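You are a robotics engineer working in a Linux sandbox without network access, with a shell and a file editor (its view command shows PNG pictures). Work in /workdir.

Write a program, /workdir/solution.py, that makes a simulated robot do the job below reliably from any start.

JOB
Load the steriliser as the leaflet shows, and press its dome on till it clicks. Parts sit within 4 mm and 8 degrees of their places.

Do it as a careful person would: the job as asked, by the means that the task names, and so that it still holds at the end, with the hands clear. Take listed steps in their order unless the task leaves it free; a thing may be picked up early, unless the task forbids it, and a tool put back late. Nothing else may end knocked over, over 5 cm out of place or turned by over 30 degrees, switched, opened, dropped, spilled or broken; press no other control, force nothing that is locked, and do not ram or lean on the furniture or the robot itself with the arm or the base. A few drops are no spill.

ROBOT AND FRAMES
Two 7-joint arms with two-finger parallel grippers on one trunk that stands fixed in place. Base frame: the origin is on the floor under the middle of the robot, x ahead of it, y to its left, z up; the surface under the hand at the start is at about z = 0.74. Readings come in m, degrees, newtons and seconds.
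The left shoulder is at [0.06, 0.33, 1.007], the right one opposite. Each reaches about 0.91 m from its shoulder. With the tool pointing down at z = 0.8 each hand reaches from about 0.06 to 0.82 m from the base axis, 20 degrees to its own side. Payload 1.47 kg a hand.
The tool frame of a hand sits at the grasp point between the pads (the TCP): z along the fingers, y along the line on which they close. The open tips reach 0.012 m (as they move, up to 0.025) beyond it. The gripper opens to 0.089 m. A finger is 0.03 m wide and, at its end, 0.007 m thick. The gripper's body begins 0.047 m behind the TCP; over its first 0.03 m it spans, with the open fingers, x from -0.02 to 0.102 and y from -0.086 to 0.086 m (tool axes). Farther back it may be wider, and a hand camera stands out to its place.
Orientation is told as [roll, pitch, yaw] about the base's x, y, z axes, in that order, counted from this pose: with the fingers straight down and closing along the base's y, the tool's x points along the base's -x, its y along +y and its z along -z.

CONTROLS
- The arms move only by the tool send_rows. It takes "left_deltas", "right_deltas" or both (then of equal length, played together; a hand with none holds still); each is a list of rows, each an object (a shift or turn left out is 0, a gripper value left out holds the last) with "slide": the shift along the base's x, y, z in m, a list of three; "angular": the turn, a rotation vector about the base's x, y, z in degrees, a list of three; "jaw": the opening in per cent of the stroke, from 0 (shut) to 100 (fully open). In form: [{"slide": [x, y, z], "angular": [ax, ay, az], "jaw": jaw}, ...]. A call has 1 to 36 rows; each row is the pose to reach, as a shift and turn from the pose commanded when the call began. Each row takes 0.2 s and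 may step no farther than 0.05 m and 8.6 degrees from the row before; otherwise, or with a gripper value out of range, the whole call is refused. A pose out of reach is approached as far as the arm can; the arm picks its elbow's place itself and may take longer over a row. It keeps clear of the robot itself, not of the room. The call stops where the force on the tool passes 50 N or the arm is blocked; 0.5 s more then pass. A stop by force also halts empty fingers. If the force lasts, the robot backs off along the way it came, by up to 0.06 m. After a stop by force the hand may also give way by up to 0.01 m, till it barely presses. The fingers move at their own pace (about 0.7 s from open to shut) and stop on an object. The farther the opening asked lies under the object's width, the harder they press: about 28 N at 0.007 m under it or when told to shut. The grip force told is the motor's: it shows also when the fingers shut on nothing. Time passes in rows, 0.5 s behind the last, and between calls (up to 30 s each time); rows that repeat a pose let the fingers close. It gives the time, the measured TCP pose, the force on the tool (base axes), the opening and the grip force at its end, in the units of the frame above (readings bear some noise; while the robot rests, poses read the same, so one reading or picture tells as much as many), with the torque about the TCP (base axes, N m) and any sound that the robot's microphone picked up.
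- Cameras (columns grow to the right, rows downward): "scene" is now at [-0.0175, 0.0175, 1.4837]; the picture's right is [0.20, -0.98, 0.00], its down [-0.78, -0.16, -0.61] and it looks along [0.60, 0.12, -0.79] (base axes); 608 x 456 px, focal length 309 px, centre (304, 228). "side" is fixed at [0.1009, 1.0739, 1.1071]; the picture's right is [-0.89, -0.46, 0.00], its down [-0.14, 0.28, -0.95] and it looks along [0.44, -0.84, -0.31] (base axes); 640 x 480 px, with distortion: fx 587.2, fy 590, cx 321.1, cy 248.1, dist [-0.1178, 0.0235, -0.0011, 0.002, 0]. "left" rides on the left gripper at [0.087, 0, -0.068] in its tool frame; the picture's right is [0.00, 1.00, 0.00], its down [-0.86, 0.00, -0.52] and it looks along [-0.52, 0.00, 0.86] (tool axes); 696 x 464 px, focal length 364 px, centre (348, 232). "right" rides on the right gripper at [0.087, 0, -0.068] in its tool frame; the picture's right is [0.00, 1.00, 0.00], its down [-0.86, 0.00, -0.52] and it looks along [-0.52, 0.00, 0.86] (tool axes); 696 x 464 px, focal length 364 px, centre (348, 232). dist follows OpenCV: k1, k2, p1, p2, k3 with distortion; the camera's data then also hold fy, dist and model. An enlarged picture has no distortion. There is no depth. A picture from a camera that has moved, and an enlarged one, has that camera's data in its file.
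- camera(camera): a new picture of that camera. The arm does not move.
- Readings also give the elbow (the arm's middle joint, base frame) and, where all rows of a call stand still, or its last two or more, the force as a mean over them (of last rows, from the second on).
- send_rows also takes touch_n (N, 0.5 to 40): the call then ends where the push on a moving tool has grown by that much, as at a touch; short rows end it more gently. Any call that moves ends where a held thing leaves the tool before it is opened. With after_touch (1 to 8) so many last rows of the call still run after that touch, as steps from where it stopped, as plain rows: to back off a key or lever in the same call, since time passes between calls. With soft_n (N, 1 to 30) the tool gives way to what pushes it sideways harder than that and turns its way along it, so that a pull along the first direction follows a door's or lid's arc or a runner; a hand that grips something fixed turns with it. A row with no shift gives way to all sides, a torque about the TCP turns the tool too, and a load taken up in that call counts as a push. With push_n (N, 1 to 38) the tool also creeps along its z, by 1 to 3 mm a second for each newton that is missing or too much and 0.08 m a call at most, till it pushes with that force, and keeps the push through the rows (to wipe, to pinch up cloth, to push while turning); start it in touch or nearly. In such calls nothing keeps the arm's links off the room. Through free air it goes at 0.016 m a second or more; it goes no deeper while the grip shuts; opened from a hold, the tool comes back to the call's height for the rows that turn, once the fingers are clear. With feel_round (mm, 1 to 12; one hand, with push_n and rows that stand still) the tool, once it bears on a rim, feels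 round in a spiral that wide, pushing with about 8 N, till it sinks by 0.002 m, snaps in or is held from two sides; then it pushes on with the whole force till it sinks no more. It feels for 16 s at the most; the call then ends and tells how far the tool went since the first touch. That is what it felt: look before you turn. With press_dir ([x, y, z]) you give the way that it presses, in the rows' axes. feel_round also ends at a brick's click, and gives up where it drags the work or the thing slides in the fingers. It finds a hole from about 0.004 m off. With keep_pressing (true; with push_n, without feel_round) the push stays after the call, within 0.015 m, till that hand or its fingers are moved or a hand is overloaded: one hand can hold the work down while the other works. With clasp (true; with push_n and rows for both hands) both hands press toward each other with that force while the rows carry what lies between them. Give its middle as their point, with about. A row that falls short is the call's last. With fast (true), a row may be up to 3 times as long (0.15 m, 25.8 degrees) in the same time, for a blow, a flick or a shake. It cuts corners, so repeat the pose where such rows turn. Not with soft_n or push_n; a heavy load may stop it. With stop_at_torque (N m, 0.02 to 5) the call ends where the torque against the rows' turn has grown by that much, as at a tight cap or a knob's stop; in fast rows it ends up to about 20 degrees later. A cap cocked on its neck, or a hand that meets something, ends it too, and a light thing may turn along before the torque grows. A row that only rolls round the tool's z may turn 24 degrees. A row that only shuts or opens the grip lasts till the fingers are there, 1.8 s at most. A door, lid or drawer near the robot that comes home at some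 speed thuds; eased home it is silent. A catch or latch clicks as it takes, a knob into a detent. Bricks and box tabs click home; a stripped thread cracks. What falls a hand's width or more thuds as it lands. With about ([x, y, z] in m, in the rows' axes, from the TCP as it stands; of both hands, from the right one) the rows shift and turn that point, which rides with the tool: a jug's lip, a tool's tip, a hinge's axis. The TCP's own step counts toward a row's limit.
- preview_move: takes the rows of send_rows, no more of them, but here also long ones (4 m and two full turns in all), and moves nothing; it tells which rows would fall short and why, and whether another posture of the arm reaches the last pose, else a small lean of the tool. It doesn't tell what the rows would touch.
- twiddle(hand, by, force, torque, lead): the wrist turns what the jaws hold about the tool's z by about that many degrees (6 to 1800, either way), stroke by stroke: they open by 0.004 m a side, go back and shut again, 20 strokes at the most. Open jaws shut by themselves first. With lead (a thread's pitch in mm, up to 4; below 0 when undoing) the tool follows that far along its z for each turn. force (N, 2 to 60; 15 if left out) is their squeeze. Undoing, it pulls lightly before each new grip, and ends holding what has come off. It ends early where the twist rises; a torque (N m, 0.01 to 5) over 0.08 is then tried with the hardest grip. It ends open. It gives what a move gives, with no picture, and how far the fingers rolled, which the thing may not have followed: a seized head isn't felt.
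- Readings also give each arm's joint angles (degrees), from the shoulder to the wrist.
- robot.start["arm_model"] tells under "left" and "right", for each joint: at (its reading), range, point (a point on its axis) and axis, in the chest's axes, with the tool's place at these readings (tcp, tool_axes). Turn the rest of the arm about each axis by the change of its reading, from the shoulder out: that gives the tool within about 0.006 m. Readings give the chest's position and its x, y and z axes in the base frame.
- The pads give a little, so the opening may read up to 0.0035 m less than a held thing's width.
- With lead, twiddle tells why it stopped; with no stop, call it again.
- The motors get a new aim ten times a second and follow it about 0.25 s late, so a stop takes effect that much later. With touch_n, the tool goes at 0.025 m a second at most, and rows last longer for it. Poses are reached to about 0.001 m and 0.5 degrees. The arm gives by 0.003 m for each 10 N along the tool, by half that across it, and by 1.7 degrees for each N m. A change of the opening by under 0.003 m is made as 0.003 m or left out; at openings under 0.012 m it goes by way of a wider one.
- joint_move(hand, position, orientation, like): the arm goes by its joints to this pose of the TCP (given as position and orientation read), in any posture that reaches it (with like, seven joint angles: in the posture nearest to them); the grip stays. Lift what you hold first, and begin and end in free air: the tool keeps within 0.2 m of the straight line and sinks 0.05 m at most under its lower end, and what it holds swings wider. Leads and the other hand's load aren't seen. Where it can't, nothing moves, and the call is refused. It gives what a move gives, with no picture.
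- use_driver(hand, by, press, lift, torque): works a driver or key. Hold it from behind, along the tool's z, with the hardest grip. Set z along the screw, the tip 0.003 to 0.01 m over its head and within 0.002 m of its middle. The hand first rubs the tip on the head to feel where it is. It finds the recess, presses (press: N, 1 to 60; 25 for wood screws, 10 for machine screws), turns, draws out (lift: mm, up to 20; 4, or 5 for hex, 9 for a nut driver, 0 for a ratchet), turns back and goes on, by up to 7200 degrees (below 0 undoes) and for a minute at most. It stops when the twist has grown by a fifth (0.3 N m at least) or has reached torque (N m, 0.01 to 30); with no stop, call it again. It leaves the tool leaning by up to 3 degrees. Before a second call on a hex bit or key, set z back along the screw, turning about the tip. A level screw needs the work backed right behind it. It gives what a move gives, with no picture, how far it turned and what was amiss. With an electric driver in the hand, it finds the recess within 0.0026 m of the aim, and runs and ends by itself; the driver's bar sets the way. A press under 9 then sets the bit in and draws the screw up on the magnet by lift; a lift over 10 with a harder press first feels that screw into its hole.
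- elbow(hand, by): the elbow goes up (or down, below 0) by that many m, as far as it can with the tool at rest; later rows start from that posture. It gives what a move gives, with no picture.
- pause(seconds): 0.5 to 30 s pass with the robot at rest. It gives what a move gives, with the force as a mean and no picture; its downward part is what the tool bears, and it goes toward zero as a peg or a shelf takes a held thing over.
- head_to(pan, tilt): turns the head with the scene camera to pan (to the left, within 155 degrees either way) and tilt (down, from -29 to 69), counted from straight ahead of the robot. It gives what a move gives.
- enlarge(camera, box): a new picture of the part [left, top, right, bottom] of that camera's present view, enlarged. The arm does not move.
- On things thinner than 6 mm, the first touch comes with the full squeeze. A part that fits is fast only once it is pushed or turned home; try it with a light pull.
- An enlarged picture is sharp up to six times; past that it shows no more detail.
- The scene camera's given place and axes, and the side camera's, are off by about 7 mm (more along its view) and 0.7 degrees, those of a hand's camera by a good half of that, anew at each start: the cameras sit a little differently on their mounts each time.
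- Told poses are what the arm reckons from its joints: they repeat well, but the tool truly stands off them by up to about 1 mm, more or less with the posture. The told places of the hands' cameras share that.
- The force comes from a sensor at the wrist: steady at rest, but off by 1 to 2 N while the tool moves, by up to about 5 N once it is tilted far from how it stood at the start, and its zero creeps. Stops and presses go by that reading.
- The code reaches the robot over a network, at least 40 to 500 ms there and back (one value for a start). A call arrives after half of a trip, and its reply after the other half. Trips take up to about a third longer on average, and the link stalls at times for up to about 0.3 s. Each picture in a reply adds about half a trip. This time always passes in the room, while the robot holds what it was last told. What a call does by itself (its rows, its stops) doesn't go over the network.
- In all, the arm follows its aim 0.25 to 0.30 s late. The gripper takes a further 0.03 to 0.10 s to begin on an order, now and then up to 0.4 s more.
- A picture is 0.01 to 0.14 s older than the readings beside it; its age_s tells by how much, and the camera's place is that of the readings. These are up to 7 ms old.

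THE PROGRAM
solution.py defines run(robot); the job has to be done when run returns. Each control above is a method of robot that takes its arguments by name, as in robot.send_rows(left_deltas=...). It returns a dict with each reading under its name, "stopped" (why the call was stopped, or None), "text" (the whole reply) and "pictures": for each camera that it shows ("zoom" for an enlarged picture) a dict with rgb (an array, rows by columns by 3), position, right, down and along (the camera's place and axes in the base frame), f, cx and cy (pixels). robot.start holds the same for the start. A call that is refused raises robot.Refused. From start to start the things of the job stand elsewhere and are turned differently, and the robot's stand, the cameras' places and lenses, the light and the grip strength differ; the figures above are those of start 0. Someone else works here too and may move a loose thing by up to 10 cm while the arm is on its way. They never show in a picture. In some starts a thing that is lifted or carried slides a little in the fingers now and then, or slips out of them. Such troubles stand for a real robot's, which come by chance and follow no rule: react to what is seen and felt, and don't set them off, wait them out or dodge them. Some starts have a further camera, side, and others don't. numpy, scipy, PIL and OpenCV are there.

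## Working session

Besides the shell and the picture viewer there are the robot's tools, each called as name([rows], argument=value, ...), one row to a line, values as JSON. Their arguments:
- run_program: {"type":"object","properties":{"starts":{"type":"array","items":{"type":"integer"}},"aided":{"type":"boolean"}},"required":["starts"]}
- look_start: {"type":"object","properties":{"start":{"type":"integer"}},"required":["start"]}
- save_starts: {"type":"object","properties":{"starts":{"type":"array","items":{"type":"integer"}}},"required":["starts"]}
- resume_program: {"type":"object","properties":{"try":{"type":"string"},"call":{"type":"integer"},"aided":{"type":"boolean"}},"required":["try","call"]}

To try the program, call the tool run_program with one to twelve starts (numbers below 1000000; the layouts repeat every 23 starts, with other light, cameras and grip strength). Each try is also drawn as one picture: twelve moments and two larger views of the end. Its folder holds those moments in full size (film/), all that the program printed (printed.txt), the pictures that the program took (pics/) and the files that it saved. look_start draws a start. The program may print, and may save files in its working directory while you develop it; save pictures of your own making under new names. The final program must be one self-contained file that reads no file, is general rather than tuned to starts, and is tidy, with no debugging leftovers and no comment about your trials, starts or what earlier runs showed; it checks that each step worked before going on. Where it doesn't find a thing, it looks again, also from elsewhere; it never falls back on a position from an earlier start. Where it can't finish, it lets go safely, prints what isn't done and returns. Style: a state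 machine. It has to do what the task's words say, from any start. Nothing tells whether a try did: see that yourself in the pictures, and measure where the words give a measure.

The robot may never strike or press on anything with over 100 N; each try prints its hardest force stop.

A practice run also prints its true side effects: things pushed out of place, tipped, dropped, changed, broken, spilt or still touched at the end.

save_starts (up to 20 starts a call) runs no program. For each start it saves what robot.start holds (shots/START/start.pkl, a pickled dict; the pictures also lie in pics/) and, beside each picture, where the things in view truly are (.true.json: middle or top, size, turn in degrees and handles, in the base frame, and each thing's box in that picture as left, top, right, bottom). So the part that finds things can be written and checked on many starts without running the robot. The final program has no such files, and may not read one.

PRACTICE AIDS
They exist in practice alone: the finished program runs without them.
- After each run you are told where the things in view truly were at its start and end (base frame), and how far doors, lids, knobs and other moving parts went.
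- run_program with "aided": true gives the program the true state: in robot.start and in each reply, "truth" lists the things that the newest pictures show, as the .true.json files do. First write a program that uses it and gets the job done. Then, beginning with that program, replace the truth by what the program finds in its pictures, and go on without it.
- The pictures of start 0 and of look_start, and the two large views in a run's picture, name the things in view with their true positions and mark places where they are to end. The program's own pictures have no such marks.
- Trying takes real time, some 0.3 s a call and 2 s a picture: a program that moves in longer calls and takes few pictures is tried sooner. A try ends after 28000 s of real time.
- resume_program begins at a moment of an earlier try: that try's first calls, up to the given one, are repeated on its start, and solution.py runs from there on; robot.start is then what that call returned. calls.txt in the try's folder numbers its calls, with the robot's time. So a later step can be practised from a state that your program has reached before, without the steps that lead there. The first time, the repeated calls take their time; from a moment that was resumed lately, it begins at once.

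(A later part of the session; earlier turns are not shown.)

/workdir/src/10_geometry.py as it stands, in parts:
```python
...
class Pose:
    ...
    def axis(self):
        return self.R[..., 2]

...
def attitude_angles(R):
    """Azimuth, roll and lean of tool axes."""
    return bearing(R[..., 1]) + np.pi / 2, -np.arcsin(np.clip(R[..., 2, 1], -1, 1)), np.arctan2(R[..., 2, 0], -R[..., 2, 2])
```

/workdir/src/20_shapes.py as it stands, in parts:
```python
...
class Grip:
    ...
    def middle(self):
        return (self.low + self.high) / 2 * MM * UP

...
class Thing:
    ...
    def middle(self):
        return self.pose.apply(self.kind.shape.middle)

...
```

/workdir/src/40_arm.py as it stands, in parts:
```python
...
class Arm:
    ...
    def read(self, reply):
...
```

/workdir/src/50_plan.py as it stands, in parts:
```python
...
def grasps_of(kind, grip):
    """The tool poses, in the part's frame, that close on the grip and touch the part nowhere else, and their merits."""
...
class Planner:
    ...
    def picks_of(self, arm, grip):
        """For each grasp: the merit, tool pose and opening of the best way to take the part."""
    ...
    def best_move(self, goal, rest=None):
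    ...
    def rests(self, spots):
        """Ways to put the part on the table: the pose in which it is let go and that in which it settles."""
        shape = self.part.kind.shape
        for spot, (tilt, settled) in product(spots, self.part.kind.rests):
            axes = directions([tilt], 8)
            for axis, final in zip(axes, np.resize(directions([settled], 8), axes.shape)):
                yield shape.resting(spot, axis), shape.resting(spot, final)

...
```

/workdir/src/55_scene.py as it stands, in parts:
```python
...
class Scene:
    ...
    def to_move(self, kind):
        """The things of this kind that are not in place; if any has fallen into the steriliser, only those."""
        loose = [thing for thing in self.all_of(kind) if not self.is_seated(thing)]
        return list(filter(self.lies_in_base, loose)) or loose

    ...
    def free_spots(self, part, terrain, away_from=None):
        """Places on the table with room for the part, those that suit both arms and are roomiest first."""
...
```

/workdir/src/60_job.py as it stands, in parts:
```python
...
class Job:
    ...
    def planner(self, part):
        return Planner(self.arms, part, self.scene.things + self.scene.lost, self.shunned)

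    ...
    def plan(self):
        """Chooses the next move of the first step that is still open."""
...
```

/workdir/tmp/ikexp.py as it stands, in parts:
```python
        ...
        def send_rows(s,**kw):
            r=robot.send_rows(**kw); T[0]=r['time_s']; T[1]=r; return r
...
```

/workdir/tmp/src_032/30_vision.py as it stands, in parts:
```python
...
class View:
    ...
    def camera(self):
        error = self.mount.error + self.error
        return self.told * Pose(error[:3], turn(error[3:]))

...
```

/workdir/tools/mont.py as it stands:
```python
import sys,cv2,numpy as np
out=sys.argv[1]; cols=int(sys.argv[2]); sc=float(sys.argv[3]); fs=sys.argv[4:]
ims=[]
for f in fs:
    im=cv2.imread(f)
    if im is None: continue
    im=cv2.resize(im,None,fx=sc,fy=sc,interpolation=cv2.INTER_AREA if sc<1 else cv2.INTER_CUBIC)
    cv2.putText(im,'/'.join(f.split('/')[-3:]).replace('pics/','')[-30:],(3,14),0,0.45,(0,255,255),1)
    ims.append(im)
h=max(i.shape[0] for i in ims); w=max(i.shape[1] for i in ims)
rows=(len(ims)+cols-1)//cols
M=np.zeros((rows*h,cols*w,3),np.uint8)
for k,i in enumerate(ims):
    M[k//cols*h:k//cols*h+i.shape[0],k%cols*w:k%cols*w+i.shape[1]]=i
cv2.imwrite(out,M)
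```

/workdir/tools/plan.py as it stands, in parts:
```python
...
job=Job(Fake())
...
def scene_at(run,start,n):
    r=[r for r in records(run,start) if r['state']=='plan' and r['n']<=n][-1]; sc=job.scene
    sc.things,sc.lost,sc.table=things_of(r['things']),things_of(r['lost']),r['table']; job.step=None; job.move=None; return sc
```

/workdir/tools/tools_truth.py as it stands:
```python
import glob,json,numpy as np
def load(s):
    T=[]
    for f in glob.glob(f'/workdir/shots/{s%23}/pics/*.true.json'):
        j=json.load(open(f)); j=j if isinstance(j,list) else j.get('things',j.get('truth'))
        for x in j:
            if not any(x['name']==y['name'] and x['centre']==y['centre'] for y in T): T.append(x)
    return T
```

```bash
cd /workdir && grep -v '^$' runs/033_start221/printed.txt | awk '/DROPPED/{c++} c>=5' | cut -c1-230 | head -30; echo ------; grep -v '^$' runs/033_start216/printed.txt | awk '/DROPPED/{c++} c>=3' | cut -c1-230 | head -40
```

```text
set_down interrupted: DROPPED
RECOVER #595 t899
    LOST soother e[25.9 -73.3 -25.5] T0/0 [0.646 0.066 0.762]
SEARCH #597 t901
    TRUTH#600 soother is at [0.637, 0.029, 0.782] T128
    fit#604 soother e[8.9 36.7 -19.5] T0/128 moved[0.0 0.0 0.0] 0.0deg s0.00
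    fit#604 soother e[8.9 36.7 -19.5] T0/128 moved[0.0 0.0 0.0] 0.0deg s0.00
    fit#604 soother e[8.9 36.7 -19.5] T0/128 moved[0.0 0.0 0.0] 0.0deg s0.00
    fit#604 soother e[8.9 36.7 -8.5] T180/128 moved[0.0 0.0 0.0] 0.0deg s0.00
    fit#604 soother e[8.9 36.7 -8.5] T180/128 moved[0.0 0.0 0.0] 0.0deg s0.00
    fit#604 soother e[8.9 36.7 -8.5] T180/128 moved[0.0 0.0 0.0] 0.0deg s0.00
    fit#604 soother e[-21.6 -2.3 11.6] T7/128 moved[0.3 -12.9 2.6] 7.2deg s0.05
    fit#604 soother e[-18.9 -3.3 12.4] T0/128 moved[2.7 -1.0 0.8] 0.0deg s0.09
    fit#604 soother e[-18.1 7.8 21.6] T163/128 moved[3.7 -2.8 1.5] 17.0deg s0.03
    fit#604 soother e[-17.7 11.6 19.4] T180/128 moved[4.1 1.0 -0.6] 0.0deg s0.01
    fit#604 soother e[2.3 -8.7 -6.6] T52/128 moved[-0.2 2.1 1.4] 0.6deg s0.56
    fit#604 soother e[1.2 -3.8 -4.2] T34/128 moved[1.2 -1.2 -3.0] 33.5deg s0.38
    fit#604 soother e[-0.1 2.3 1.2] T0/128 moved[-0.0 4.9 2.4] 0.0deg s0.20
    fit#604 soother e[-0.4 1.5 3.3] T141/128 moved[-0.3 4.1 -6.5] 39.3deg s0.43
    fit#604 soother e[-0.3 1.8 12.0] T180/128 moved[-0.2 4.4 2.2] 0.0deg s0.16
    FOUND ['soother e[-0.2 -0.4 0.0] T128/128[0.637 0.029 0.782]'] MISSING []
MOVE #604 t910 left soother at [0.637 0.029 0.782] T128 -> [0.629 0.03  0.805] T128 RELAY PINCH merit -17.5 r20.5 open 46 att [-12.  -0.   0.] cpu2.2
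APPROACH #604 t910
    fit#607 soother e[-0.3 0.0 -0.2] T129/128 moved[-0.1 0.4 -0.3] 1.3deg s0.80/0.60
      #614 send_ l n1 p[0.6288, 0.0294, 0.8055] w0.0368 g27.9 F[-1.2, -0.6, 1.8] 
SET_ASIDE #615 t930
    TRUTH#616 rack is at [0.666, 0.089, 0.842] T3
    TRUTH#616 collar is at [0.715, 0.136, 0.813] T3
    TRUTH#616 teat is at [0.716, 0.138, 0.842] T3
    TRUTH#616 collar is at [0.593, 0.09, 0.82] T3
------
set_down interrupted: DROPPED
RECOVER #237 t386
    LOST teat e[-54.7 35.0 -42.0] T0/0 [0.65  0.155 0.759]
SEARCH #239 t389
    TRUTH#242 teat is at [0.671, 0.132, 0.782] T79
    fit#246 teat e[0.5 0.2 -37.9] T0/1 moved[0.0 0.0 0.0] 0.0deg s0.00
    fit#246 teat e[0.5 0.2 -37.9] T0/1 moved[0.0 0.0 0.0] 0.0deg s0.00
    fit#246 teat e[0.5 0.2 -37.9] T0/1 moved[0.0 0.0 0.0] 0.0deg s0.00
    fit#246 teat e[-80.0 -72.6 19.2] T0/79 moved[0.0 0.0 0.0] 0.0deg s0.00
    fit#246 teat e[-80.0 -72.6 19.2] T0/79 moved[0.0 0.0 0.0] 0.0deg s0.00
    fit#246 teat e[-80.0 -72.6 19.2] T0/79 moved[0.0 0.0 0.0] 0.0deg s0.00
    fit#246 teat e[-0.4 0.4 3.5] T58/79 moved[0.6 -2.0 -10.3] 27.3deg s0.39
    fit#246 teat e[-1.4 -1.1 8.0] T19/79 moved[-0.5 -3.6 -5.8] 19.1deg s0.15
    fit#246 teat e[-1.6 1.5 8.9] T0/79 moved[-0.6 -0.9 -4.9] 0.0deg s0.10
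    FOUND [] MISSING ['teat']
SEARCH #246 t398
    fit#252 teat e[0.5 0.2 -37.9] T0/1 moved[0.0 0.0 0.0] 0.0deg s0.00
    fit#252 teat e[0.5 0.2 -37.9] T0/1 moved[0.0 0.0 0.0] 0.0deg s0.00
    fit#252 teat e[0.5 0.2 -37.9] T0/1 moved[0.0 0.0 0.0] 0.0deg s0.00
    fit#252 teat e[0.1 -0.9 3.5] T120/79 moved[-1.4 -0.2 11.6] 20.2deg s0.52
    fit#252 teat e[1.6 -5.6 -9.2] T17/79 moved[0.1 -4.9 -1.1] 16.6deg s0.42
    fit#252 teat e[-2.0 -1.1 -8.6] T0/79 moved[-3.6 -0.4 -0.5] 0.0deg s0.33
    FOUND ['teat e[0.1 -0.9 3.5] T120/79[0.671 0.131 0.786]'] MISSING []
MOVE #252 t408 left teat at [0.671 0.131 0.786] T120 -> [0.66  0.136 0.811] T120 RELAY PINCH merit -19.3 r19.0 open 43 att [24. -0.  0.] cpu1.0
APPROACH #252 t408
    fit#255 teat e[0.4 0.9 3.7] T120/79 moved[0.3 1.8 0.2] 16.8deg s0.57
      #259 send_ l n16 p[0.6653, 0.1419, 0.8156] w0.0429 g0.0 F[-0.6, -0.2, 0.0] TOUCH M[0.0, 0.01, 0.01]
grasp interrupted: the fingers met something on the way down
RECOVER #259 t421
    LOST teat e[0.4 0.9 3.7] T120/79 [0.671 0.133 0.786]
SEARCH #260 t422
    fit#268 teat e[0.6 -0.0 4.9] T129/79 moved[0.2 -0.9 1.2] 12.4deg s0.34
    fit#268 teat e[-5.6 -1.5 6.6] T16/79 moved[-6.0 -2.4 2.9] 15.9deg s0.14
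    fit#268 teat e[-2.0 -0.7 5.5] T0/79 moved[-2.4 -1.6 1.8] 0.0deg s0.13
    fit#268 teat e[-42.5 51.2 19.1] T0/79 moved[0.0 0.0 0.0] 0.0deg s0.00
    fit#268 teat e[-42.5 51.2 19.1] T0/79 moved[0.0 0.0 0.0] 0.0deg s0.00
    fit#268 teat e[-42.5 51.2 19.1] T0/79 moved[0.0 0.0 0.0] 0.0deg s0.00
    fit#268 teat e[-80.0 -72.6 19.2] T0/79 moved[0.0 0.0 0.0] 0.0deg s0.00
    fit#268 teat e[-80.0 -72.6 19.2] T0/79 moved[0.0 0.0 0.0] 0.0deg s0.00
    fit#268 teat e[-80.0 -72.6 19.2] T0/79 moved[0.0 0.0 0.0] 0.0deg s0.00
```

```bash
cd /workdir && for s in 207 211 212 213 214 215 216 217 218 219 220 221; do grep -v '^$' runs/033_start$s/printed.txt | awk -v s=$s '/^MOVE.*PINCH/{sub(/ -> .* RELAY PINCH/,""); m=$0; k=1; next} k==1 && /send_.* n1 /{print s, substr(m,6,110), "|", $8,$9; k=2; next} k==2 && /TRUTH/ && /rack/{print "      RACK MOVED", $0; k=0} k==2 && /held#/{print "       ", $0; k=0}' ; done | cut -c1-170; ls runs/033_start212 runs/033_start212/pics | head -30
```

```text
207 #390 t621 left soother at [0.669 0.146 0.782] T131 merit -23.3 r8.5 open 22 att [264.  -0. -18.] cpu2.6 | w0.0127 g28.1
            held#399 soother e[-0.2 -0.0 -0.1] T129/130 moved[0.7 0.2 -0.2] 0.5deg s0.77 n1
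207 #492 t785 left soother at [0.66  0.195 0.782] T131 merit -18.0 r20.5 open 46 att [48. -0.  0.] cpu1.6 | w0.0365 g28.2
            held#504 soother e[0.9 -0.8 -0.0] T130/129 moved[0.7 -1.0 0.8] 0.6deg s0.77 n1
211 #144 t281 right collar at [0.752 0.157 0.773] T180 merit -26.7 r7.0 open 19 att [ 84. -18.  36.] cpu1.7 | w0.0023 g24.2
            held#161 collar e[-5.1 0.6 5.6] T179/161 moved[-2.1 -0.6 9.1] 1.1deg s0.55 n1
211 #304 t553 left teat at [0.802 0.182 0.784] T0 merit -19.1 r7.0 open 19 att [-12.  -0.  18.] cpu1.1 | w0.0081 g28.0
            held#314 teat e[-1.3 1.0 1.8] T0/0 moved[0.0 0.0 0.0] 0.0deg s0.21 n15
211 #373 t674 left teat at [0.786 0.182 0.775] T109 merit -19.4 r19.0 open 43 att [-24.  -0.  18.] cpu1.2 | w0.0216 g27.6
            held#382 teat e[-2.9 -0.3 -0.7] T108/108 moved[0.0 -0.3 -2.0] 0.1deg s0.47 n15
211 #510 t902 left soother at [0.809 0.119 0.783] T131 merit -21.3 r8.5 open 22 att [-12.  -0.  18.] cpu1.8 | w0.012 g28.1
            held#522 soother e[-4.1 -4.6 47.6] T132/129 moved[0.0 0.0 0.0] 0.0deg s0.20 n15
212 #220 t383 left teat at [0.619 0.176 0.774] T110 merit -22.8 r22.0 open 49 att [264.  18.   0.] cpu0.9 | w0.0279 g28.1
      RACK MOVED     TRUTH#230 rack is at [0.677, 0.172, 0.855] T14
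213 #272 t481 left teat at [0.733 0.185 0.775] T116 merit -19.0 r19.0 open 43 att [48. -0. 18.] cpu1.1 | w0.0223 g27.5
            held#284 teat e[-2.4 0.7 -3.6] T114/112 moved[-1.2 -0.8 -4.1] 1.9deg s0.46 n1
213 #407 t690 right soother at [0.623 0.111 0.782] T128 merit -19.3 r8.5 open 22 att [72. -0. 18.] cpu2.7 | w0.012 g27.7
            held#423 soother e[-0.8 0.9 -0.5] T130/130 moved[-0.7 -0.2 -1.5] 0.4deg s0.86 n1
213 #451 t767 left soother at [0.678 0.16  0.781] T130 merit -17.6 r20.5 open 46 att [ 0. -0.  0.] cpu2.5 | w0.036 g27.4
            held#463 soother e[-1.7 0.4 -0.5] T129/130 moved[0.4 0.8 0.2] 0.1deg s0.80 n1
214 #275 t521 left teat at [0.769 0.135 0.783] T0 merit -19.5 r14.5 open 34 att [36. -0. 18.] cpu1.6 | w0.0179 g27.7
            held#287 teat e[0.4 -0.5 -0.6] T0/0 moved[0.0 0.0 0.0] 0.0deg s0.50 n15
214 #329 t615 left teat at [0.786 0.127 0.774] T109 merit -23.9 r13.0 open 31 att [-24.  -0.  18.] cpu1.0 | w0.01 g27.2
            held#339 teat e[-1.9 0.2 4.3] T109/124 moved[0.0 0.0 0.0] 0.0deg s0.26 n15
215 #327 t538 left teat at [0.724 0.179 0.775] T109 merit -21.2 r13.0 open 31 att [-72.  -0.   0.] cpu1.0 | w0.0027 g25.7
            held#339 teat e[4.7 2.1 0.7] T108/106 moved[0.0 0.0 0.0] 0.0deg s0.34 n15
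215 #383 t620 left teat at [0.72  0.182 0.774] T109 merit -18.8 r19.0 open 43 att [-84.  -0.   0.] cpu1.0 | w0.0225 g27.7
            held#394 teat e[-1.4 1.0 1.9] T109/109 moved[0.0 0.0 0.0] 0.0deg s0.34 n15
215 #556 t868 left soother at [0.77  0.213 0.783] T128 merit -17.8 r20.5 open 46 att [ 0. -0. 18.] cpu2.2 | w0.0372 g27.2
            held#565 soother e[-1.3 0.1 0.0] T130/130 moved[-0.4 -0.2 -1.2] 0.6deg s0.82 n1
215 #666 t1022 left soother at [0.727 0.188 0.778] T58 merit -18.2 r22.0 open 49 att [48. -0. 18.] cpu1.5 | w0.0389 g27.8
            held#677 soother e[-0.2 0.1 0.2] T59/59 moved[-0.8 -0.1 -1.2] 1.1deg s0.75 n1
216 #268 t433 left teat at [0.671 0.132 0.783] T79 merit -26.9 r16.0 open 37 att [36. -0.  0.] cpu1.4 | w0.0159 g28.1
      RACK MOVED     TRUTH#279 rack is at [0.636, 0.114, 0.847] T1
216 #383 t596 left teat at [0.677 0.148 0.773] T110 merit -24.0 r13.0 open 31 att [-72.  -0.  36.] cpu1.2 | w0.0059 g27.3
            held#394 teat e[-0.0 6.9 -2.8] T111/126 moved[0.0 0.0 0.0] 0.0deg s0.26 n15
216 #572 t871 left soother at [0.622 0.144 0.782] T129 merit -17.7 r20.5 open 46 att [-72.  -0.   0.] cpu2.7 | w0.0373 g27.7
            held#581 soother e[0.4 0.8 -0.1] T130/129 moved[-0.6 0.5 -0.8] 0.5deg s0.67 n1
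216 #683 t1038 left soother at [0.675 0.086 0.777] T58 merit -21.4 r16.0 open 37 att [-48.  -0.  18.] cpu1.7 | w0.0281 g28.2
            held#696 soother e[-1.1 -0.1 -0.9] T57/59 moved[-0.0 -0.3 -1.4] 1.0deg s0.85 n1
217 #149 t259 left collar at [0.655 0.055 0.785] T89 merit -18.1 r25.0 open 55 att [12. -0.  0.] cpu6.4 | w0.0444 g27.6
            held#161 collar e[1.1 0.2 1.4] T90/90 moved[0.4 0.0 -0.2] 0.8deg s0.70 n1
217 #380 t606 left soother at [0.59  0.069 0.782] T130 merit -19.2 r8.5 open 22 att [-36.  -0.  18.] cpu2.5 | w0.0132 g28.0
            held#393 soother e[0.1 0.4 -0.6] T131/130 moved[-0.1 -0.0 -0.0] 0.4deg s0.88 n1
217 #494 t770 left soother at [0.656 0.099 0.776] T58 merit -17.6 r17.5 open 40 att [ 0. -0.  0.] cpu2.0 | w0.0312 g28.3
            held#503 soother e[-0.4 -0.0 0.1] T57/59 moved[-0.1 -0.1 0.3] 0.2deg s0.69 n1
218 #157 t328 left collar at [0.762 0.242 0.783] T132 merit -17.8 r23.5 open 52 att [-24.  -0.  18.] cpu2.1 | w0.0416 g27.7
            held#166 collar e[1.2 -0.3 1.6] T132/132 moved[0.5 -0.0 0.8] 1.3deg s0.76 n1
218 #320 t627 left teat at [0.627 0.211 0.773] T109 merit -23.7 r14.5 open 34 att [-36.  -0.  18.] cpu0.8 | w0.0236 g27.9
      RACK MOVED     TRUTH#329 rack is at [0.718, 0.218, 0.844] T2
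218 #527 t1043 left teat at [0.632 0.188 0.773] T109 merit -26.4 r16.0 open 37 att [-48.  -0.   0.] cpu1.1 | w0.0196 g27.8
      RACK MOVED     TRUTH#538 rack is at [0.72, 0.212, 0.803] T6
219 #142 t249 left collar at [0.704 0.185 0.773] T180 merit -18.3 r22.0 open 49 att [48. -0.  0.] cpu2.3 | w0.042 g27.8
219 #172 t296 left collar at [0.704 0.185 0.772] T180 merit -19.3 r22.0 open 49 att [228.  -0.   0.] cpu1.8 | w0.042 g27.7
219 #204 t346 left collar at [0.703 0.185 0.772] T180 merit -22.6 r22.0 open 49 att [24. -0. 18.] cpu2.9 | w0.0176 g28.0
219 #246 t415 left collar at [0.706 0.184 0.772] T180 merit -23.9 r22.0 open 49 att [204.  -0. -18.] cpu1.9 | w0.038 g28.6
            held#255 collar e[0.3 0.8 -0.1] T178/180 moved[0.2 1.3 0.3] 1.9deg s0.52 n1
219 #377 t608 left teat at [0.708 0.167 0.774] T108 merit -19.7 r17.5 open 40 att [-12.  -0.   0.] cpu1.1 | w0.0216 g27.7
            held#385 teat e[-2.6 -2.7 -0.7] T107/106 moved[-1.0 -0.3 -1.6] 1.0deg s0.45 n1
219 #432 t686 left teat at [0.641 0.179 0.773] T109 merit -17.7 r19.0 open 43 att [ 0. -0. 18.] cpu1.3 | w0.0236 g27.6
            held#443 teat e[0.0 -0.2 0.9] T110/110 moved[0.0 0.0 0.0] 0.0deg s0.15 n15
219 #659 t1024 left soother at [0.671 0.139 0.778] T58 merit -18.3 r17.5 open 40 att [-60.  -0.   0.] cpu2.9 | w0.0308 g27.8
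            held#668 soother e[-0.4 1.1 0.7] T58/59 moved[0.0 0.5 -0.4] 0.2deg s0.97 n1
220 #257 t460 left teat at [0.633 0.056 0.773] T107 merit -20.0 r19.0 open 43 att [-48.  -0.  36.] cpu1.0 | w0.0222 g28.3
            held#268 teat e[-0.3 -0.2 4.8] T109/109 moved[0.1 -0.5 4.1] 0.9deg s0.47 n15
220 #320 t562 left teat at [0.707 0.094 0.773] T109 merit -18.3 r19.0 open 43 att [264.  -0.   0.] cpu1.0 | w0.023 g27.3
            held#329 teat e[0.1 0.9 0.8] T106/108 moved[0.1 1.2 -0.5] 2.5deg s0.50 n1
221 #141 t245 left collar at [0.671 0.053 0.772] T180 merit -18.3 r22.0 open 49 att [-72.  -0.   0.] cpu2.3 | w0.0416 g28.0
            held#182 collar e[0.2 0.6 0.1] T177/180 moved[0.6 -0.4 -0.9] 2.1deg s0.79 n1
221 #287 t449 left teat at [0.633 0.109 0.773] T109 merit -20.9 r16.0 open 37 att [-12.  -0.   0.] cpu0.9 | w0.0144 g27.8
            held#298 teat e[1.1 2.9 -1.4] T109/120 moved[0.0 0.0 0.0] 0.0deg s0.38 n15
221 #358 t552 left teat at [0.693 0.101 0.773] T107 merit -20.3 r23.5 open 52 att [ 36. -18.   0.] cpu1.1 | w0.0296 g0.1
221 #380 t580 left teat at [0.688 0.094 0.773] T108 merit -18.5 r19.0 open 43 att [-24.  -0.   0.] cpu1.1 | w0.0216 g27.4
            held#389 teat e[-2.4 -0.2 -1.0] T105/108 moved[-1.8 0.5 -0.5] 3.1deg s0.57 n1
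221 #604 t910 left soother at [0.637 0.029 0.782] T128 merit -17.5 r20.5 open 46 att [-12.  -0.   0.] cpu2.2 | w0.0368 g27.9
      RACK MOVED     TRUTH#616 rack is at [0.666, 0.089, 0.842] T3
runs/033_start212:
calls.txt
dump.pkl
film
film.png
pics
printed.txt
solution.py

runs/033_start212/pics:
000_left.json
000_left.png
000_right.json
000_right.png
000_scene.json
000_scene.png
000_side.json
000_side.png
001_left.json
001_left.png
002_right.json
002_right.png
008_right.json
008_right.png
011_right.json
011_right.png
013_right.json
013_right.png
017_left.json
017_left.png
```

```bash
cd /workdir && cat tools/plan.py tools/fallen.py tools/sub.py; ls runs/033_start221/pics | grep -E '^(60|61).*png'; grep -v '^$' runs/033_start220/printed.txt | grep MOVE | cut -c1-200 | sed -n 12,24p
```

```text
"""offline planning helpers"""
import sys; sys.path.insert(0,"/workdir/tools")
exec(open('/workdir/tools/off.py').read())
import tools_truth,resource
class Fake:
    start={f'{h}_{k}':v for h in('left','right') for k,v in {'orientation':[0,0,0],'position':[.4,0,1],'joint angles':[0]*7,'grip_width':.0887,'gripper_force':0,'wrist_force':[0,0,0],'wrist_torque':[0,0,0]}.items()}|{'text':''}
    Refused=Exception
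KN={'bottle collar':collar_kind,'latex teat':teat_kind,'steriliser base':base_kind,'peg rack':rack_kind,'steriliser dome':dome_kind,'soother':soother_kind,'upturned bottle':bottle_kind,'draining board':board_kind,'leaflet':leaflet_kind}
job=Job(Fake())
def layout(s):
    sc=job.scene; sc.things=[]; sc.lost=[]
    for x in tools_truth.load(s):
        k=KN.get(x['name']); c=np.array(x['centre']); y=np.radians(x['yaw'])
        if k is board_kind: sc.things.append(Thing(k,Pose.flat(c[0],c[1],TABLE,y+np.pi/2)))
        elif k is leaflet_kind: sc.things.append(Thing(k,Pose.flat(0,0,TABLE,y+np.pi/2))); t=sc.things[-1]; t.pose=t.pose.moved((c-t.middle)*[1,1,0])
        elif k is rack_kind: sc.things.append(Thing(k,Pose.flat(c[0],c[1],TABLE,y)))
        elif k:
            tl=np.radians(x['tilt']); sc.things.append(at(k,c,np.sin(tl)*heading(y-np.pi/2)+np.cos(tl)*UP))
    sc.note_table(); job.step=None; job.move=None; return sc
def seat_all(sc,upto,but=(),yaw=None):
    for k in STEPS[:STEPS.index(upto)+1]:
        for t,seat in zip([t for t in sc.all_of(k) if t not in but],sc.seats(k)):
            t.pose=Pose.flat(*seat.p,np.radians(yaw) if yaw is not None else bearing(t.pose.R[:,0])-.35) if k is rack_kind else seat
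def describe(m):
    return f"{m.arm.side[0]} {m.part.kind.name} T{m.part.pose.tilt:.0f}->T{m.goal.tilt:.0f}{' R'+str(m.goal.p[:2].round(2)) if m.rest else ''} m{m.merit:.0f} r{m.grip.radius}/{m.grip.low}"
def chain(n=5,verbose=True):
    out=[]; kind=job.scene.undone()[0]
    for _ in range(n):
        job.step=None; t0=time.time()
        if not job.scene.undone() or job.scene.undone()[0] is not kind: break
        st=job.plan()
        if st is State.UNBLOCK:
            job.blockages=1; st=job.unblock(); out.append('U'); job.scene.things+=job.scene.lost; job.scene.lost=[]
        if st is not State.APPROACH: out.append(f'FAIL({time.time()-t0:.0f}s)'); break
        m=job.move; out.append(describe(m)+f' ({time.time()-t0:.0f}s)'); m.part.pose=m.rest or m.goal
    return out
def records(run,start):
    f=open(folder(run,start)+'/dump.pkl','rb')
    while True:
        try: yield pickle.load(f)
        except EOFError: return
_KIND={k.name:k for k in KINDS}
def things_of(ts): return [Thing(_KIND[n],Pose(p,R)) for n,p,R in ts]
def scene_at(run,start,n):
    r=[r for r in records(run,start) if r['state']=='plan' and r['n']<=n][-1]; sc=job.scene
    sc.things,sc.lost,sc.table=things_of(r['things']),things_of(r['lost']),r['table']; job.step=None; job.move=None; return sc
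"""random rests of a part on the rack's plate; how many can be taken"""
exec(open('/workdir/tools/plan.py').read())
def case(kind,rng,lay=None):
    sc=layout(int(rng.integers(20)) if lay is None else lay)
    part=sc.all_of(kind)[-1]; n=rng.integers(kind.count)
    seat_all(sc,kind,but=sc.all_of(kind)[n:])
    rack=sc.all_of(rack_kind)[0]; others=sc.besides(part)
    tilts={soother_kind:[59,129],collar_kind:[0,90,180],teat_kind:[0,108,108],bottle_kind:[90]}[kind]
    tilt=rng.choice(tilts)
    for _ in range(3000):
        spot=rack.pose.p+4*MM*UP+0.1*np.sqrt(rng.random())*heading(rng.random()*6.283)
        axis=np.sin(tilt*DEGREE)*heading(rng.random()*6.283)+np.cos(tilt*DEGREE)*UP
        pose=kind.shape.resting(spot,axis); pts=pose.apply(kind.shape.skin[::3])
        if all(sh.distance(p.local(pts)).min()>-.6*MM for o in others if np.linalg.norm(o.middle-spot)<.2 for sh,p in o.bodies()):
            part.pose=pose; return sc,part
    return case(kind,rng,lay)
if __name__=='__main__':
    rng=np.random.default_rng(int(sys.argv[2]))
    kind=_KIND[sys.argv[1]]; res=[]
    for i in range(int(sys.argv[3])):
        sc,part=case(kind,rng); rack=sc.all_of(rack_kind)[0]
        pl=job.planner(part); ok=bool(pl.holds); t0=time.time(); m=None if ok else pl.fish_out(); res.append((round(part.pose.tilt),round(np.linalg.norm((part.middle-rack.middle)[:2])*1000),'Y' if ok else f'{m.merit:.0f}w{m.grip.width*1000:.0f}' if m else '-'))
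    print(kind.name,sum(r[2]!='-' for r in res),'of',len(res),' '.join(f'{a}/{b}:{c}' for a,b,c in sorted(res)),f'{time.time()-t0:.1f}s')
def sub(path, old, new, count=1):
    s=open(path).read(); assert old in s, (path, old); open(path,'w').write(s.replace(old,new,count))
602_left.png
604_left.png
606_left.png
609_left.png
614_left.png
619_left.png
MOVE #320 t562 left teat at [0.707 0.094 0.773] T109 -> [0.698 0.083 0.797] T109 RELAY PINCH merit -18.3 r19.0 open 43 att [264.  -0.   0.] cpu1.0
MOVE #346 t608 left teat at [0.781 0.313 0.752] T109 -> [ 0.482 -0.098  0.751] T38 RELAY merit -25.4 r12.7 open 46 att [180.  -0. -19.] cpu1.7
MOVE #376 t660 left teat at [ 0.479 -0.102  0.76 ] T0 -> [0.676 0.045 0.782] T0 merit -8.7 r12.7 open 38 att [-54.  -0.   0.] cpu0.9
MOVE #399 t693 left teat at [0.572 0.24  0.752] T108 -> [0.728 0.33  0.757] T108 RELAY merit -216.8 r12.7 open 46 att [-47.   0.   8.] cpu0.5
MOVE #420 t726 left teat at [0.709 0.33  0.752] T108 -> [0.728 0.33  0.757] T108 RELAY merit -216.7 r12.7 open 46 att [0. 0. 8.] cpu0.5
MOVE #431 t742 left teat at [0.71  0.33  0.753] T109 -> [0.728 0.33  0.757] T108 RELAY merit -216.7 r12.7 open 46 att [0. 0. 9.] cpu0.5
MOVE #449 t771 left teat at [0.709 0.33  0.752] T109 -> [0.728 0.33  0.757] T108 RELAY merit -216.7 r12.7 open 46 att [0. 0. 9.] cpu0.6
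MOVE #460 t788 left teat at [0.71  0.33  0.753] T109 -> [0.728 0.33  0.757] T108 RELAY merit -216.7 r12.7 open 46 att [0. 0. 9.] cpu0.6
MOVE #471 t807 left teat at [0.71  0.329 0.753] T108 -> [0.728 0.33  0.757] T108 RELAY merit -216.7 r12.7 open 46 att [0. 0. 8.] cpu0.5
MOVE #482 t826 left teat at [0.71  0.33  0.753] T108 -> [0.728 0.33  0.757] T108 RELAY merit -216.7 r12.7 open 46 att [0. 0. 8.] cpu0.5
MOVE #493 t845 left teat at [0.71  0.33  0.754] T108 -> [0.728 0.33  0.757] T108 RELAY merit -218.9 r12.7 open 46 att [0. 0. 8.] cpu0.6
MOVE #504 t865 left teat at [0.71  0.33  0.754] T108 -> [0.728 0.33  0.757] T108 RELAY merit -216.7 r12.7 open 46 att [0. 0. 8.] cpu0.5
MOVE #521 t894 left teat at [0.71  0.33  0.752] T108 -> [0.728 0.33  0.757] T108 RELAY merit -216.7 r12.7 open 46 att [0. 0. 8.] cpu0.5
```

```bash
cd /workdir && cat > tmp/t1.py <<'E'
exec(open('/workdir/tools/plan.py').read())
sc=scene_at(33,220,431)
part=[t for t in sc.to_move(teat_kind)][0]
pl=job.planner(part)
spots=sc.free_spots(part,pl.without); print(np.round(spots,2), part.pose.axis)
for arm,grip in pl.holds:
    g,h=grasps_of(part.kind,grip)
    pk=pl.picks_of(arm,grip)
    print(arm.side,[ (round(np.degrees(attitude_angles(p[1].R))[2]),round(p[0])) for p in pk if np.isfinite(p[0])])
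for goal,rest in pl.rests(spots):
    m=pl.best_move(goal,rest)
    if m and goal.tilt<100: print(goal.p.round(2),round(goal.tilt),goal.axis.round(1),m.merit)
print([(t.kind.name,t.middle.round(3)) for t in sc.things+sc.lost])
E
python3 tmp/t1.py
```

```text
[[ 0.53 -0.03  0.74]
 [ 0.49 -0.09  0.74]
 [ 0.54  0.04  0.74]
 [ 0.6  -0.06  0.74]
 [ 0.71  0.33  0.74]
 [ 0.57  0.24  0.74]
 [ 0.46 -0.02  0.74]
 [ 0.78  0.31  0.74]] [-0.94827649 -0.00556791 -0.31739675]
left [(9, -8), (9, -7), (9, -7), (9, -13), (19, -13), (19, -12), (19, -11)]
[('base', array([0.699, 0.11 , 0.76 ])), ('rack', array([0.698, 0.111, 0.798])), ('collar', array([0.676, 0.045, 0.772])), ('collar', array([0.761, 0.142, 0.772])), ('teat', array([0.761, 0.142, 0.802])), ('soother', array([0.4  , 0.363, 0.763])), ('soother', array([0.478, 0.084, 0.755])), ('bottle', array([0.478, 0.553, 0.796])), ('bottle', array([0.475, 0.296, 0.806])), ('board', array([0.475, 0.3  , 0.745])), ('leaflet', array([0.968, 0.046, 0.742])), ('collar', array([0.633, 0.134, 0.773])), ('dome', array([ 0.662, -0.241,  0.816])), ('teat', array([0.675, 0.044, 0.801])), ('teat', array([0.71 , 0.33 , 0.753])), ('bottle', array([0.583, 0.334, 0.796]))]
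```

```bash
cd /workdir && python3 tools/mont.py tmp/m.png 2 1 runs/033_start221/pics/606_left.png runs/033_start221/pics/609_left.png runs/033_start221/pics/614_left.png runs/033_start221/pics/619_left.png
```

```text
(no output)
```

View /workdir/tmp/m.png

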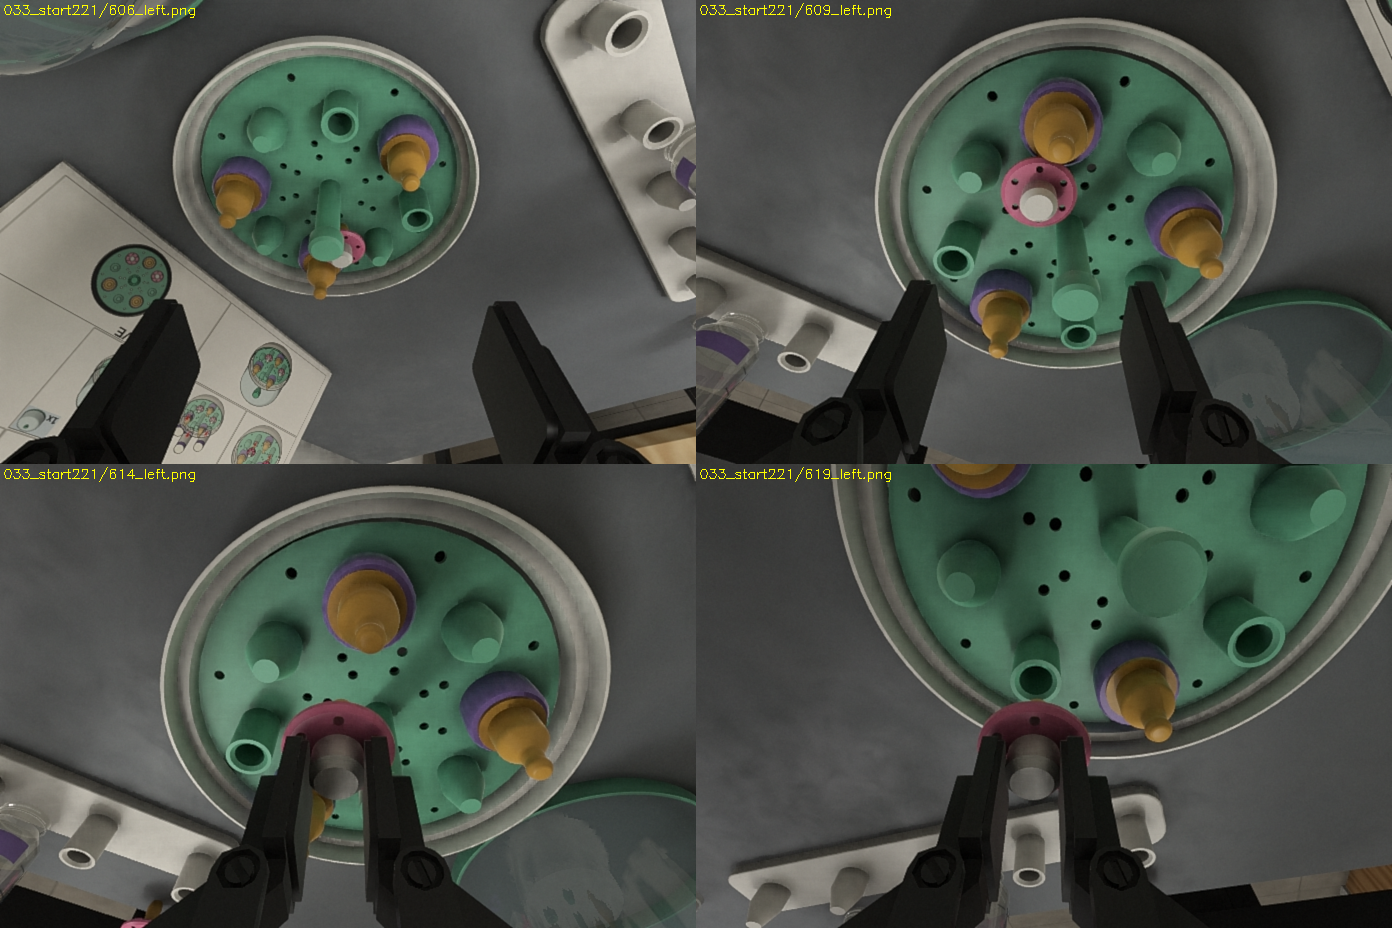

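```bash
cd /workdir && cat > tmp/t2.py <<'E'
exec(open('/workdir/tools/off.py').read())
import inspect
print(open('/workdir/tools/off.py').read()[:2500])
E
python3 tmp/t2.py; ls runs/033_start221/pics | grep -E '^(6[2-9]|7).*png' | tr '\n' ' '
```

```text
"""offline access to a try's pictures: V(run,start,call,width)"""
import sys,pickle,glob,time,os,json,re
for _f in sorted(glob.glob('/workdir/src/[0-9]*.py')): exec(compile(open(_f).read(),_f,'exec'))
_M={}
def folder(run,start): return f'/workdir/runs/{run:03d}_start{start}'
def cams(run,start):
    d=folder(run,start)
    calls=[int(l.split()[0]) for l in open(d+'/calls.txt') if l.split()[-1]=='camera']
    pics=[p for p in sorted(glob.glob(d+'/pics/*.png'),key=lambda p:int(os.path.basename(p).split('_')[0])) if not os.path.basename(p).startswith('000')]
    return dict(zip(calls,pics))
def _pic(p):
    j=json.load(open(p[:-4]+'.json')); j['rgb']=cv2.imread(p)[...,::-1]; return j
_CAM=Pose(CAMERA_SPOT,np.column_stack([[0,1,0],np.cross(CAMERA_VIEW,[0,1,0]),CAMERA_VIEW]))
def _view(p,mount,width):
    j=_pic(p); R=Rotation.from_matrix(np.column_stack([j['right'],j['down'],j['along']])).as_matrix()
    return View(j,mount,Pose(np.array(j['position']),R)*_CAM.inverse(),width)
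def mounts(run,start):
    if (run,start) not in _M:
        l=[l for l in open(folder(run,start)+'/printed.txt') if 'mounts' in l][-1]; M={}
        for side,t in zip(('left','right'),re.findall(r"'\[(.*?)\]'",l)):
            m=M[side]=Mount(); _view([p for p in cams(run,start).values() if side in p][0],m,STROKE)
            e=np.array(t.split(),float); m.error=np.r_[e[:3]*MM,e[3:]*DEGREE]
        _M[run,start]=M
    return _M[run,start]
def V(run,start,call,width=None):
    p=cams(run,start)[call]; return _view(p,mounts(run,start)['left' if 'left' in p else 'right'],width or STROKE)
def draw(view,things=(),reach=None,others=(),gain=85,zoom=1,box=None):
    im=np.clip(view.image*gain,0,255).astype(np.uint8)[...,::-1].copy()
    im=cv2.resize(im,None,fx=zoom,fy=zoom,interpolation=cv2.INTER_CUBIC)
    def dots(pts,c):
        for u,v in (view.project(pts)+.5)*zoom: 
            if abs(u)<1e4 and abs(v)<1e4: cv2.circle(im,(int(u),int(v)),1 if zoom>1 else 0,c,-1)
    for t in things:
        dots(visible_edges(t,view,others)[0],(0,255,255))
        if t.kind is bottle_kind: dots(t.pose.apply(16.5*MM*heading(np.arange(0,6.3,.3))),(255,255,0))
        if reach:
            m=edge_marks(t,view,reach*MM,others); dots(m.points+m.normals*m.gaps[:,None],(0,0,255))
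    return im if box is None else im[int(box[1]*zoom):int(box[3]*zoom),int(box[0]*zoom):int(box[2]*zoom)]
def around(view,point,half,**k):
    u,v=view.project(np.array(point)); u=np.clip(u,half,view.width-half); v=np.clip(v,half,view.
625_left.png 628_left.png 637_left.png 640_left.png 648_left.png 650_left.png 653_left.png 656_left.png 665_left.png 670_left.png 676_left.png 679_left.png 686_left.png 688_left.png 694_left.png 696_left.png 704_left.png 706_left.png 720_left.png 722_left.png 724_left.png 726_left.png 728_left.png 730_left.png 733_left.png 735_left.png 737_left.png 740_left.png 742_left.png 744_left.png 746_left.png 748_left.png 750_left.png 754_right.png 756_right.png 758_right.png 762_left.png 764_left.png 766_left.png 768_left.png 770_left.png 773_left.png 776_left.png 778_left.png 780_left.png 783_right.png 785_right.png 787_right.png 
```

```bash
cd /workdir && python3 tools/mont.py tmp/m.png 2 1 runs/033_start221/pics/653_left.png runs/033_start221/pics/656_left.png runs/033_start221/pics/665_left.png runs/033_start221/pics/670_left.png
```

```text
(no output)
```

View /workdir/tmp/m.png

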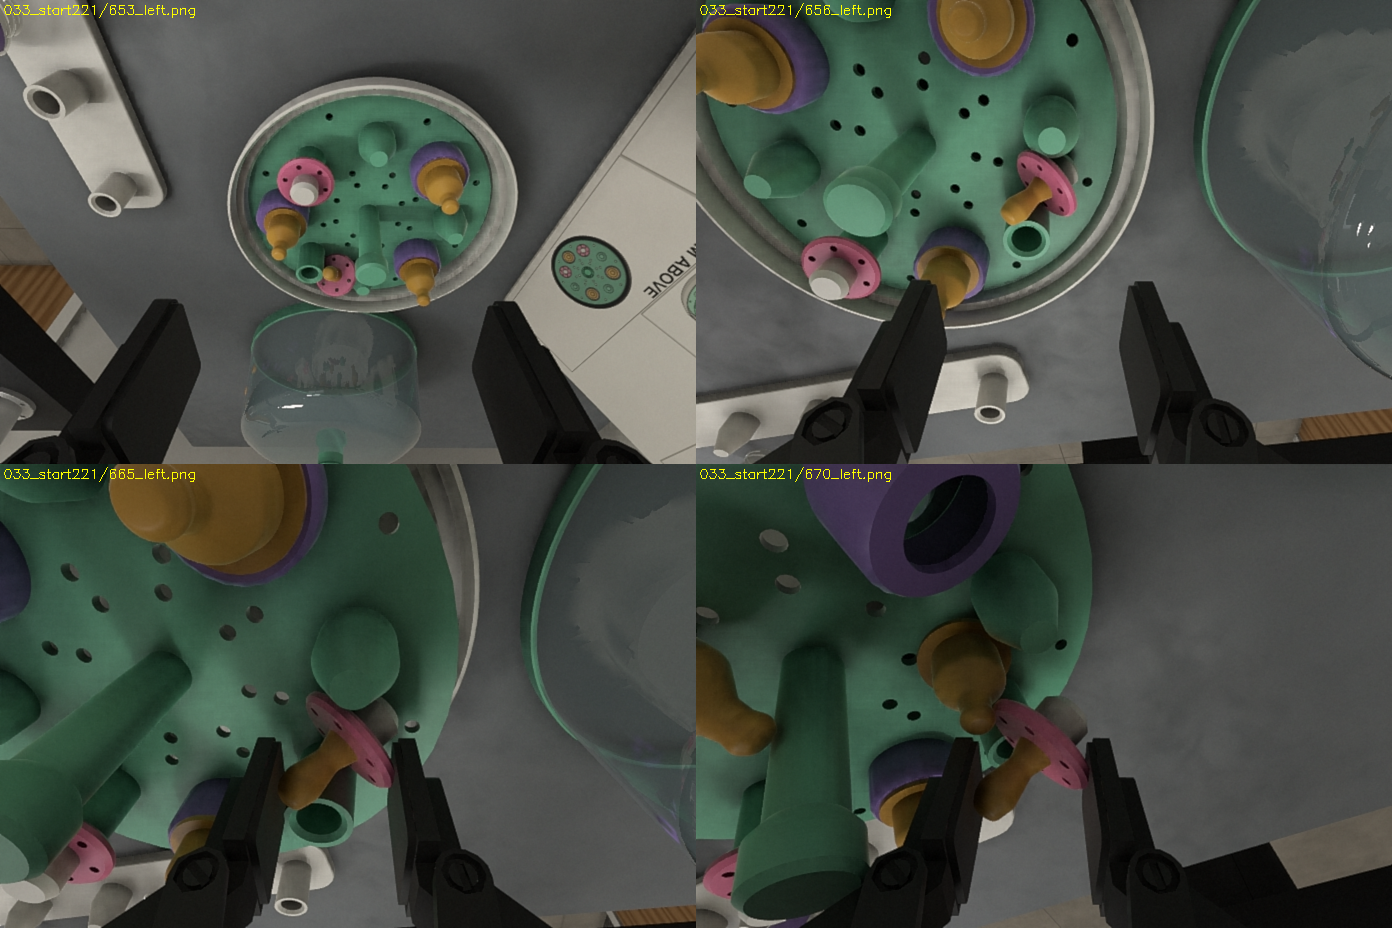

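```bash
cd /workdir && sed -n 604,618p runs/033_start221/calls.txt | cut -c1-150; echo; sed -n 222,231p runs/033_start212/calls.txt | cut -c1-150; echo; sed -n 320,330p runs/033_start218/calls.txt | cut -c1-150; echo; sed -n 392,400p runs/033_start207/calls.txt | cut -c1-150
```

```text
604 910.3 s camera
605 916.5 s joint_move
606 917.7 s send_rows
607 917.7 s camera
608 918.9 s send_rows
609 919.7 s send_rows
610 923.3 s send_rows
611 924.1 s send_rows
612 925.7 s send_rows
613 926.6 s send_rows
614 929.0 s send_rows
615 930.4 s send_rows
616 930.7 s camera
617 931.8 s send_rows
618 933.4 s joint_move

222 390.8 s send_rows
223 390.9 s camera
224 392.3 s send_rows
225 393.2 s send_rows
226 394.1 s send_rows
227 397.8 s send_rows
228 399.2 s send_rows
229 400.9 s send_rows
230 401.2 s camera
231 402.6 s send_rows

320 627.8 s camera
321 634.0 s joint_move
322 635.3 s send_rows
323 635.7 s camera
324 637.5 s send_rows
325 638.6 s send_rows
326 642.5 s send_rows
327 644.1 s send_rows
328 645.8 s send_rows
329 646.3 s camera
330 647.9 s send_rows

392 628.1 s send_rows
393 628.2 s camera
394 629.7 s send_rows
395 630.5 s send_rows
396 634.2 s send_rows
397 635.2 s send_rows
398 636.7 s send_rows
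399 637.0 s camera
400 638.2 s send_rows
```

```bash
cd /workdir && cat > solution.py <<'E'
def run(robot):
    def show(tag, r):
        print(tag, r["left_position"], r["left_grip_width"], r["left_wrist_force"], r["left_wrist_torque"], r["stopped"])
    def rest(tag):
        for _ in range(3):
            show(tag, robot.pause(seconds=0.5))
    def rack(tag):
        r = robot.camera(camera="left")
        print(tag, [(x["name"], x["centre"], x["tilt"]) for x in r["truth"] if "rack" in x["name"]])
    rest("open"); rack("open")
    show("shut", robot.send_rows(left_deltas=[{"jaw": 1.7}]))
    rest("shut"); rack("shut")
    for k in range(3):
        show("lift", robot.send_rows(left_deltas=[{"slide": [0, 0, 0.003]}, {"slide": [0, 0, 0.006]}]))
        rest("up"); rack("up")
    show("down", robot.send_rows(left_deltas=[{"slide": [0, 0, -0.003 * k]} for k in range(1, 7)]))
    show("open", robot.send_rows(left_deltas=[{"jaw": 55}]))
    rest("open"); rack("open")
    show("lift", robot.send_rows(left_deltas=[{"slide": [0, 0, 0.015]}]))
    rest("free"); rack("free")
E
```

```text
(no output)
```

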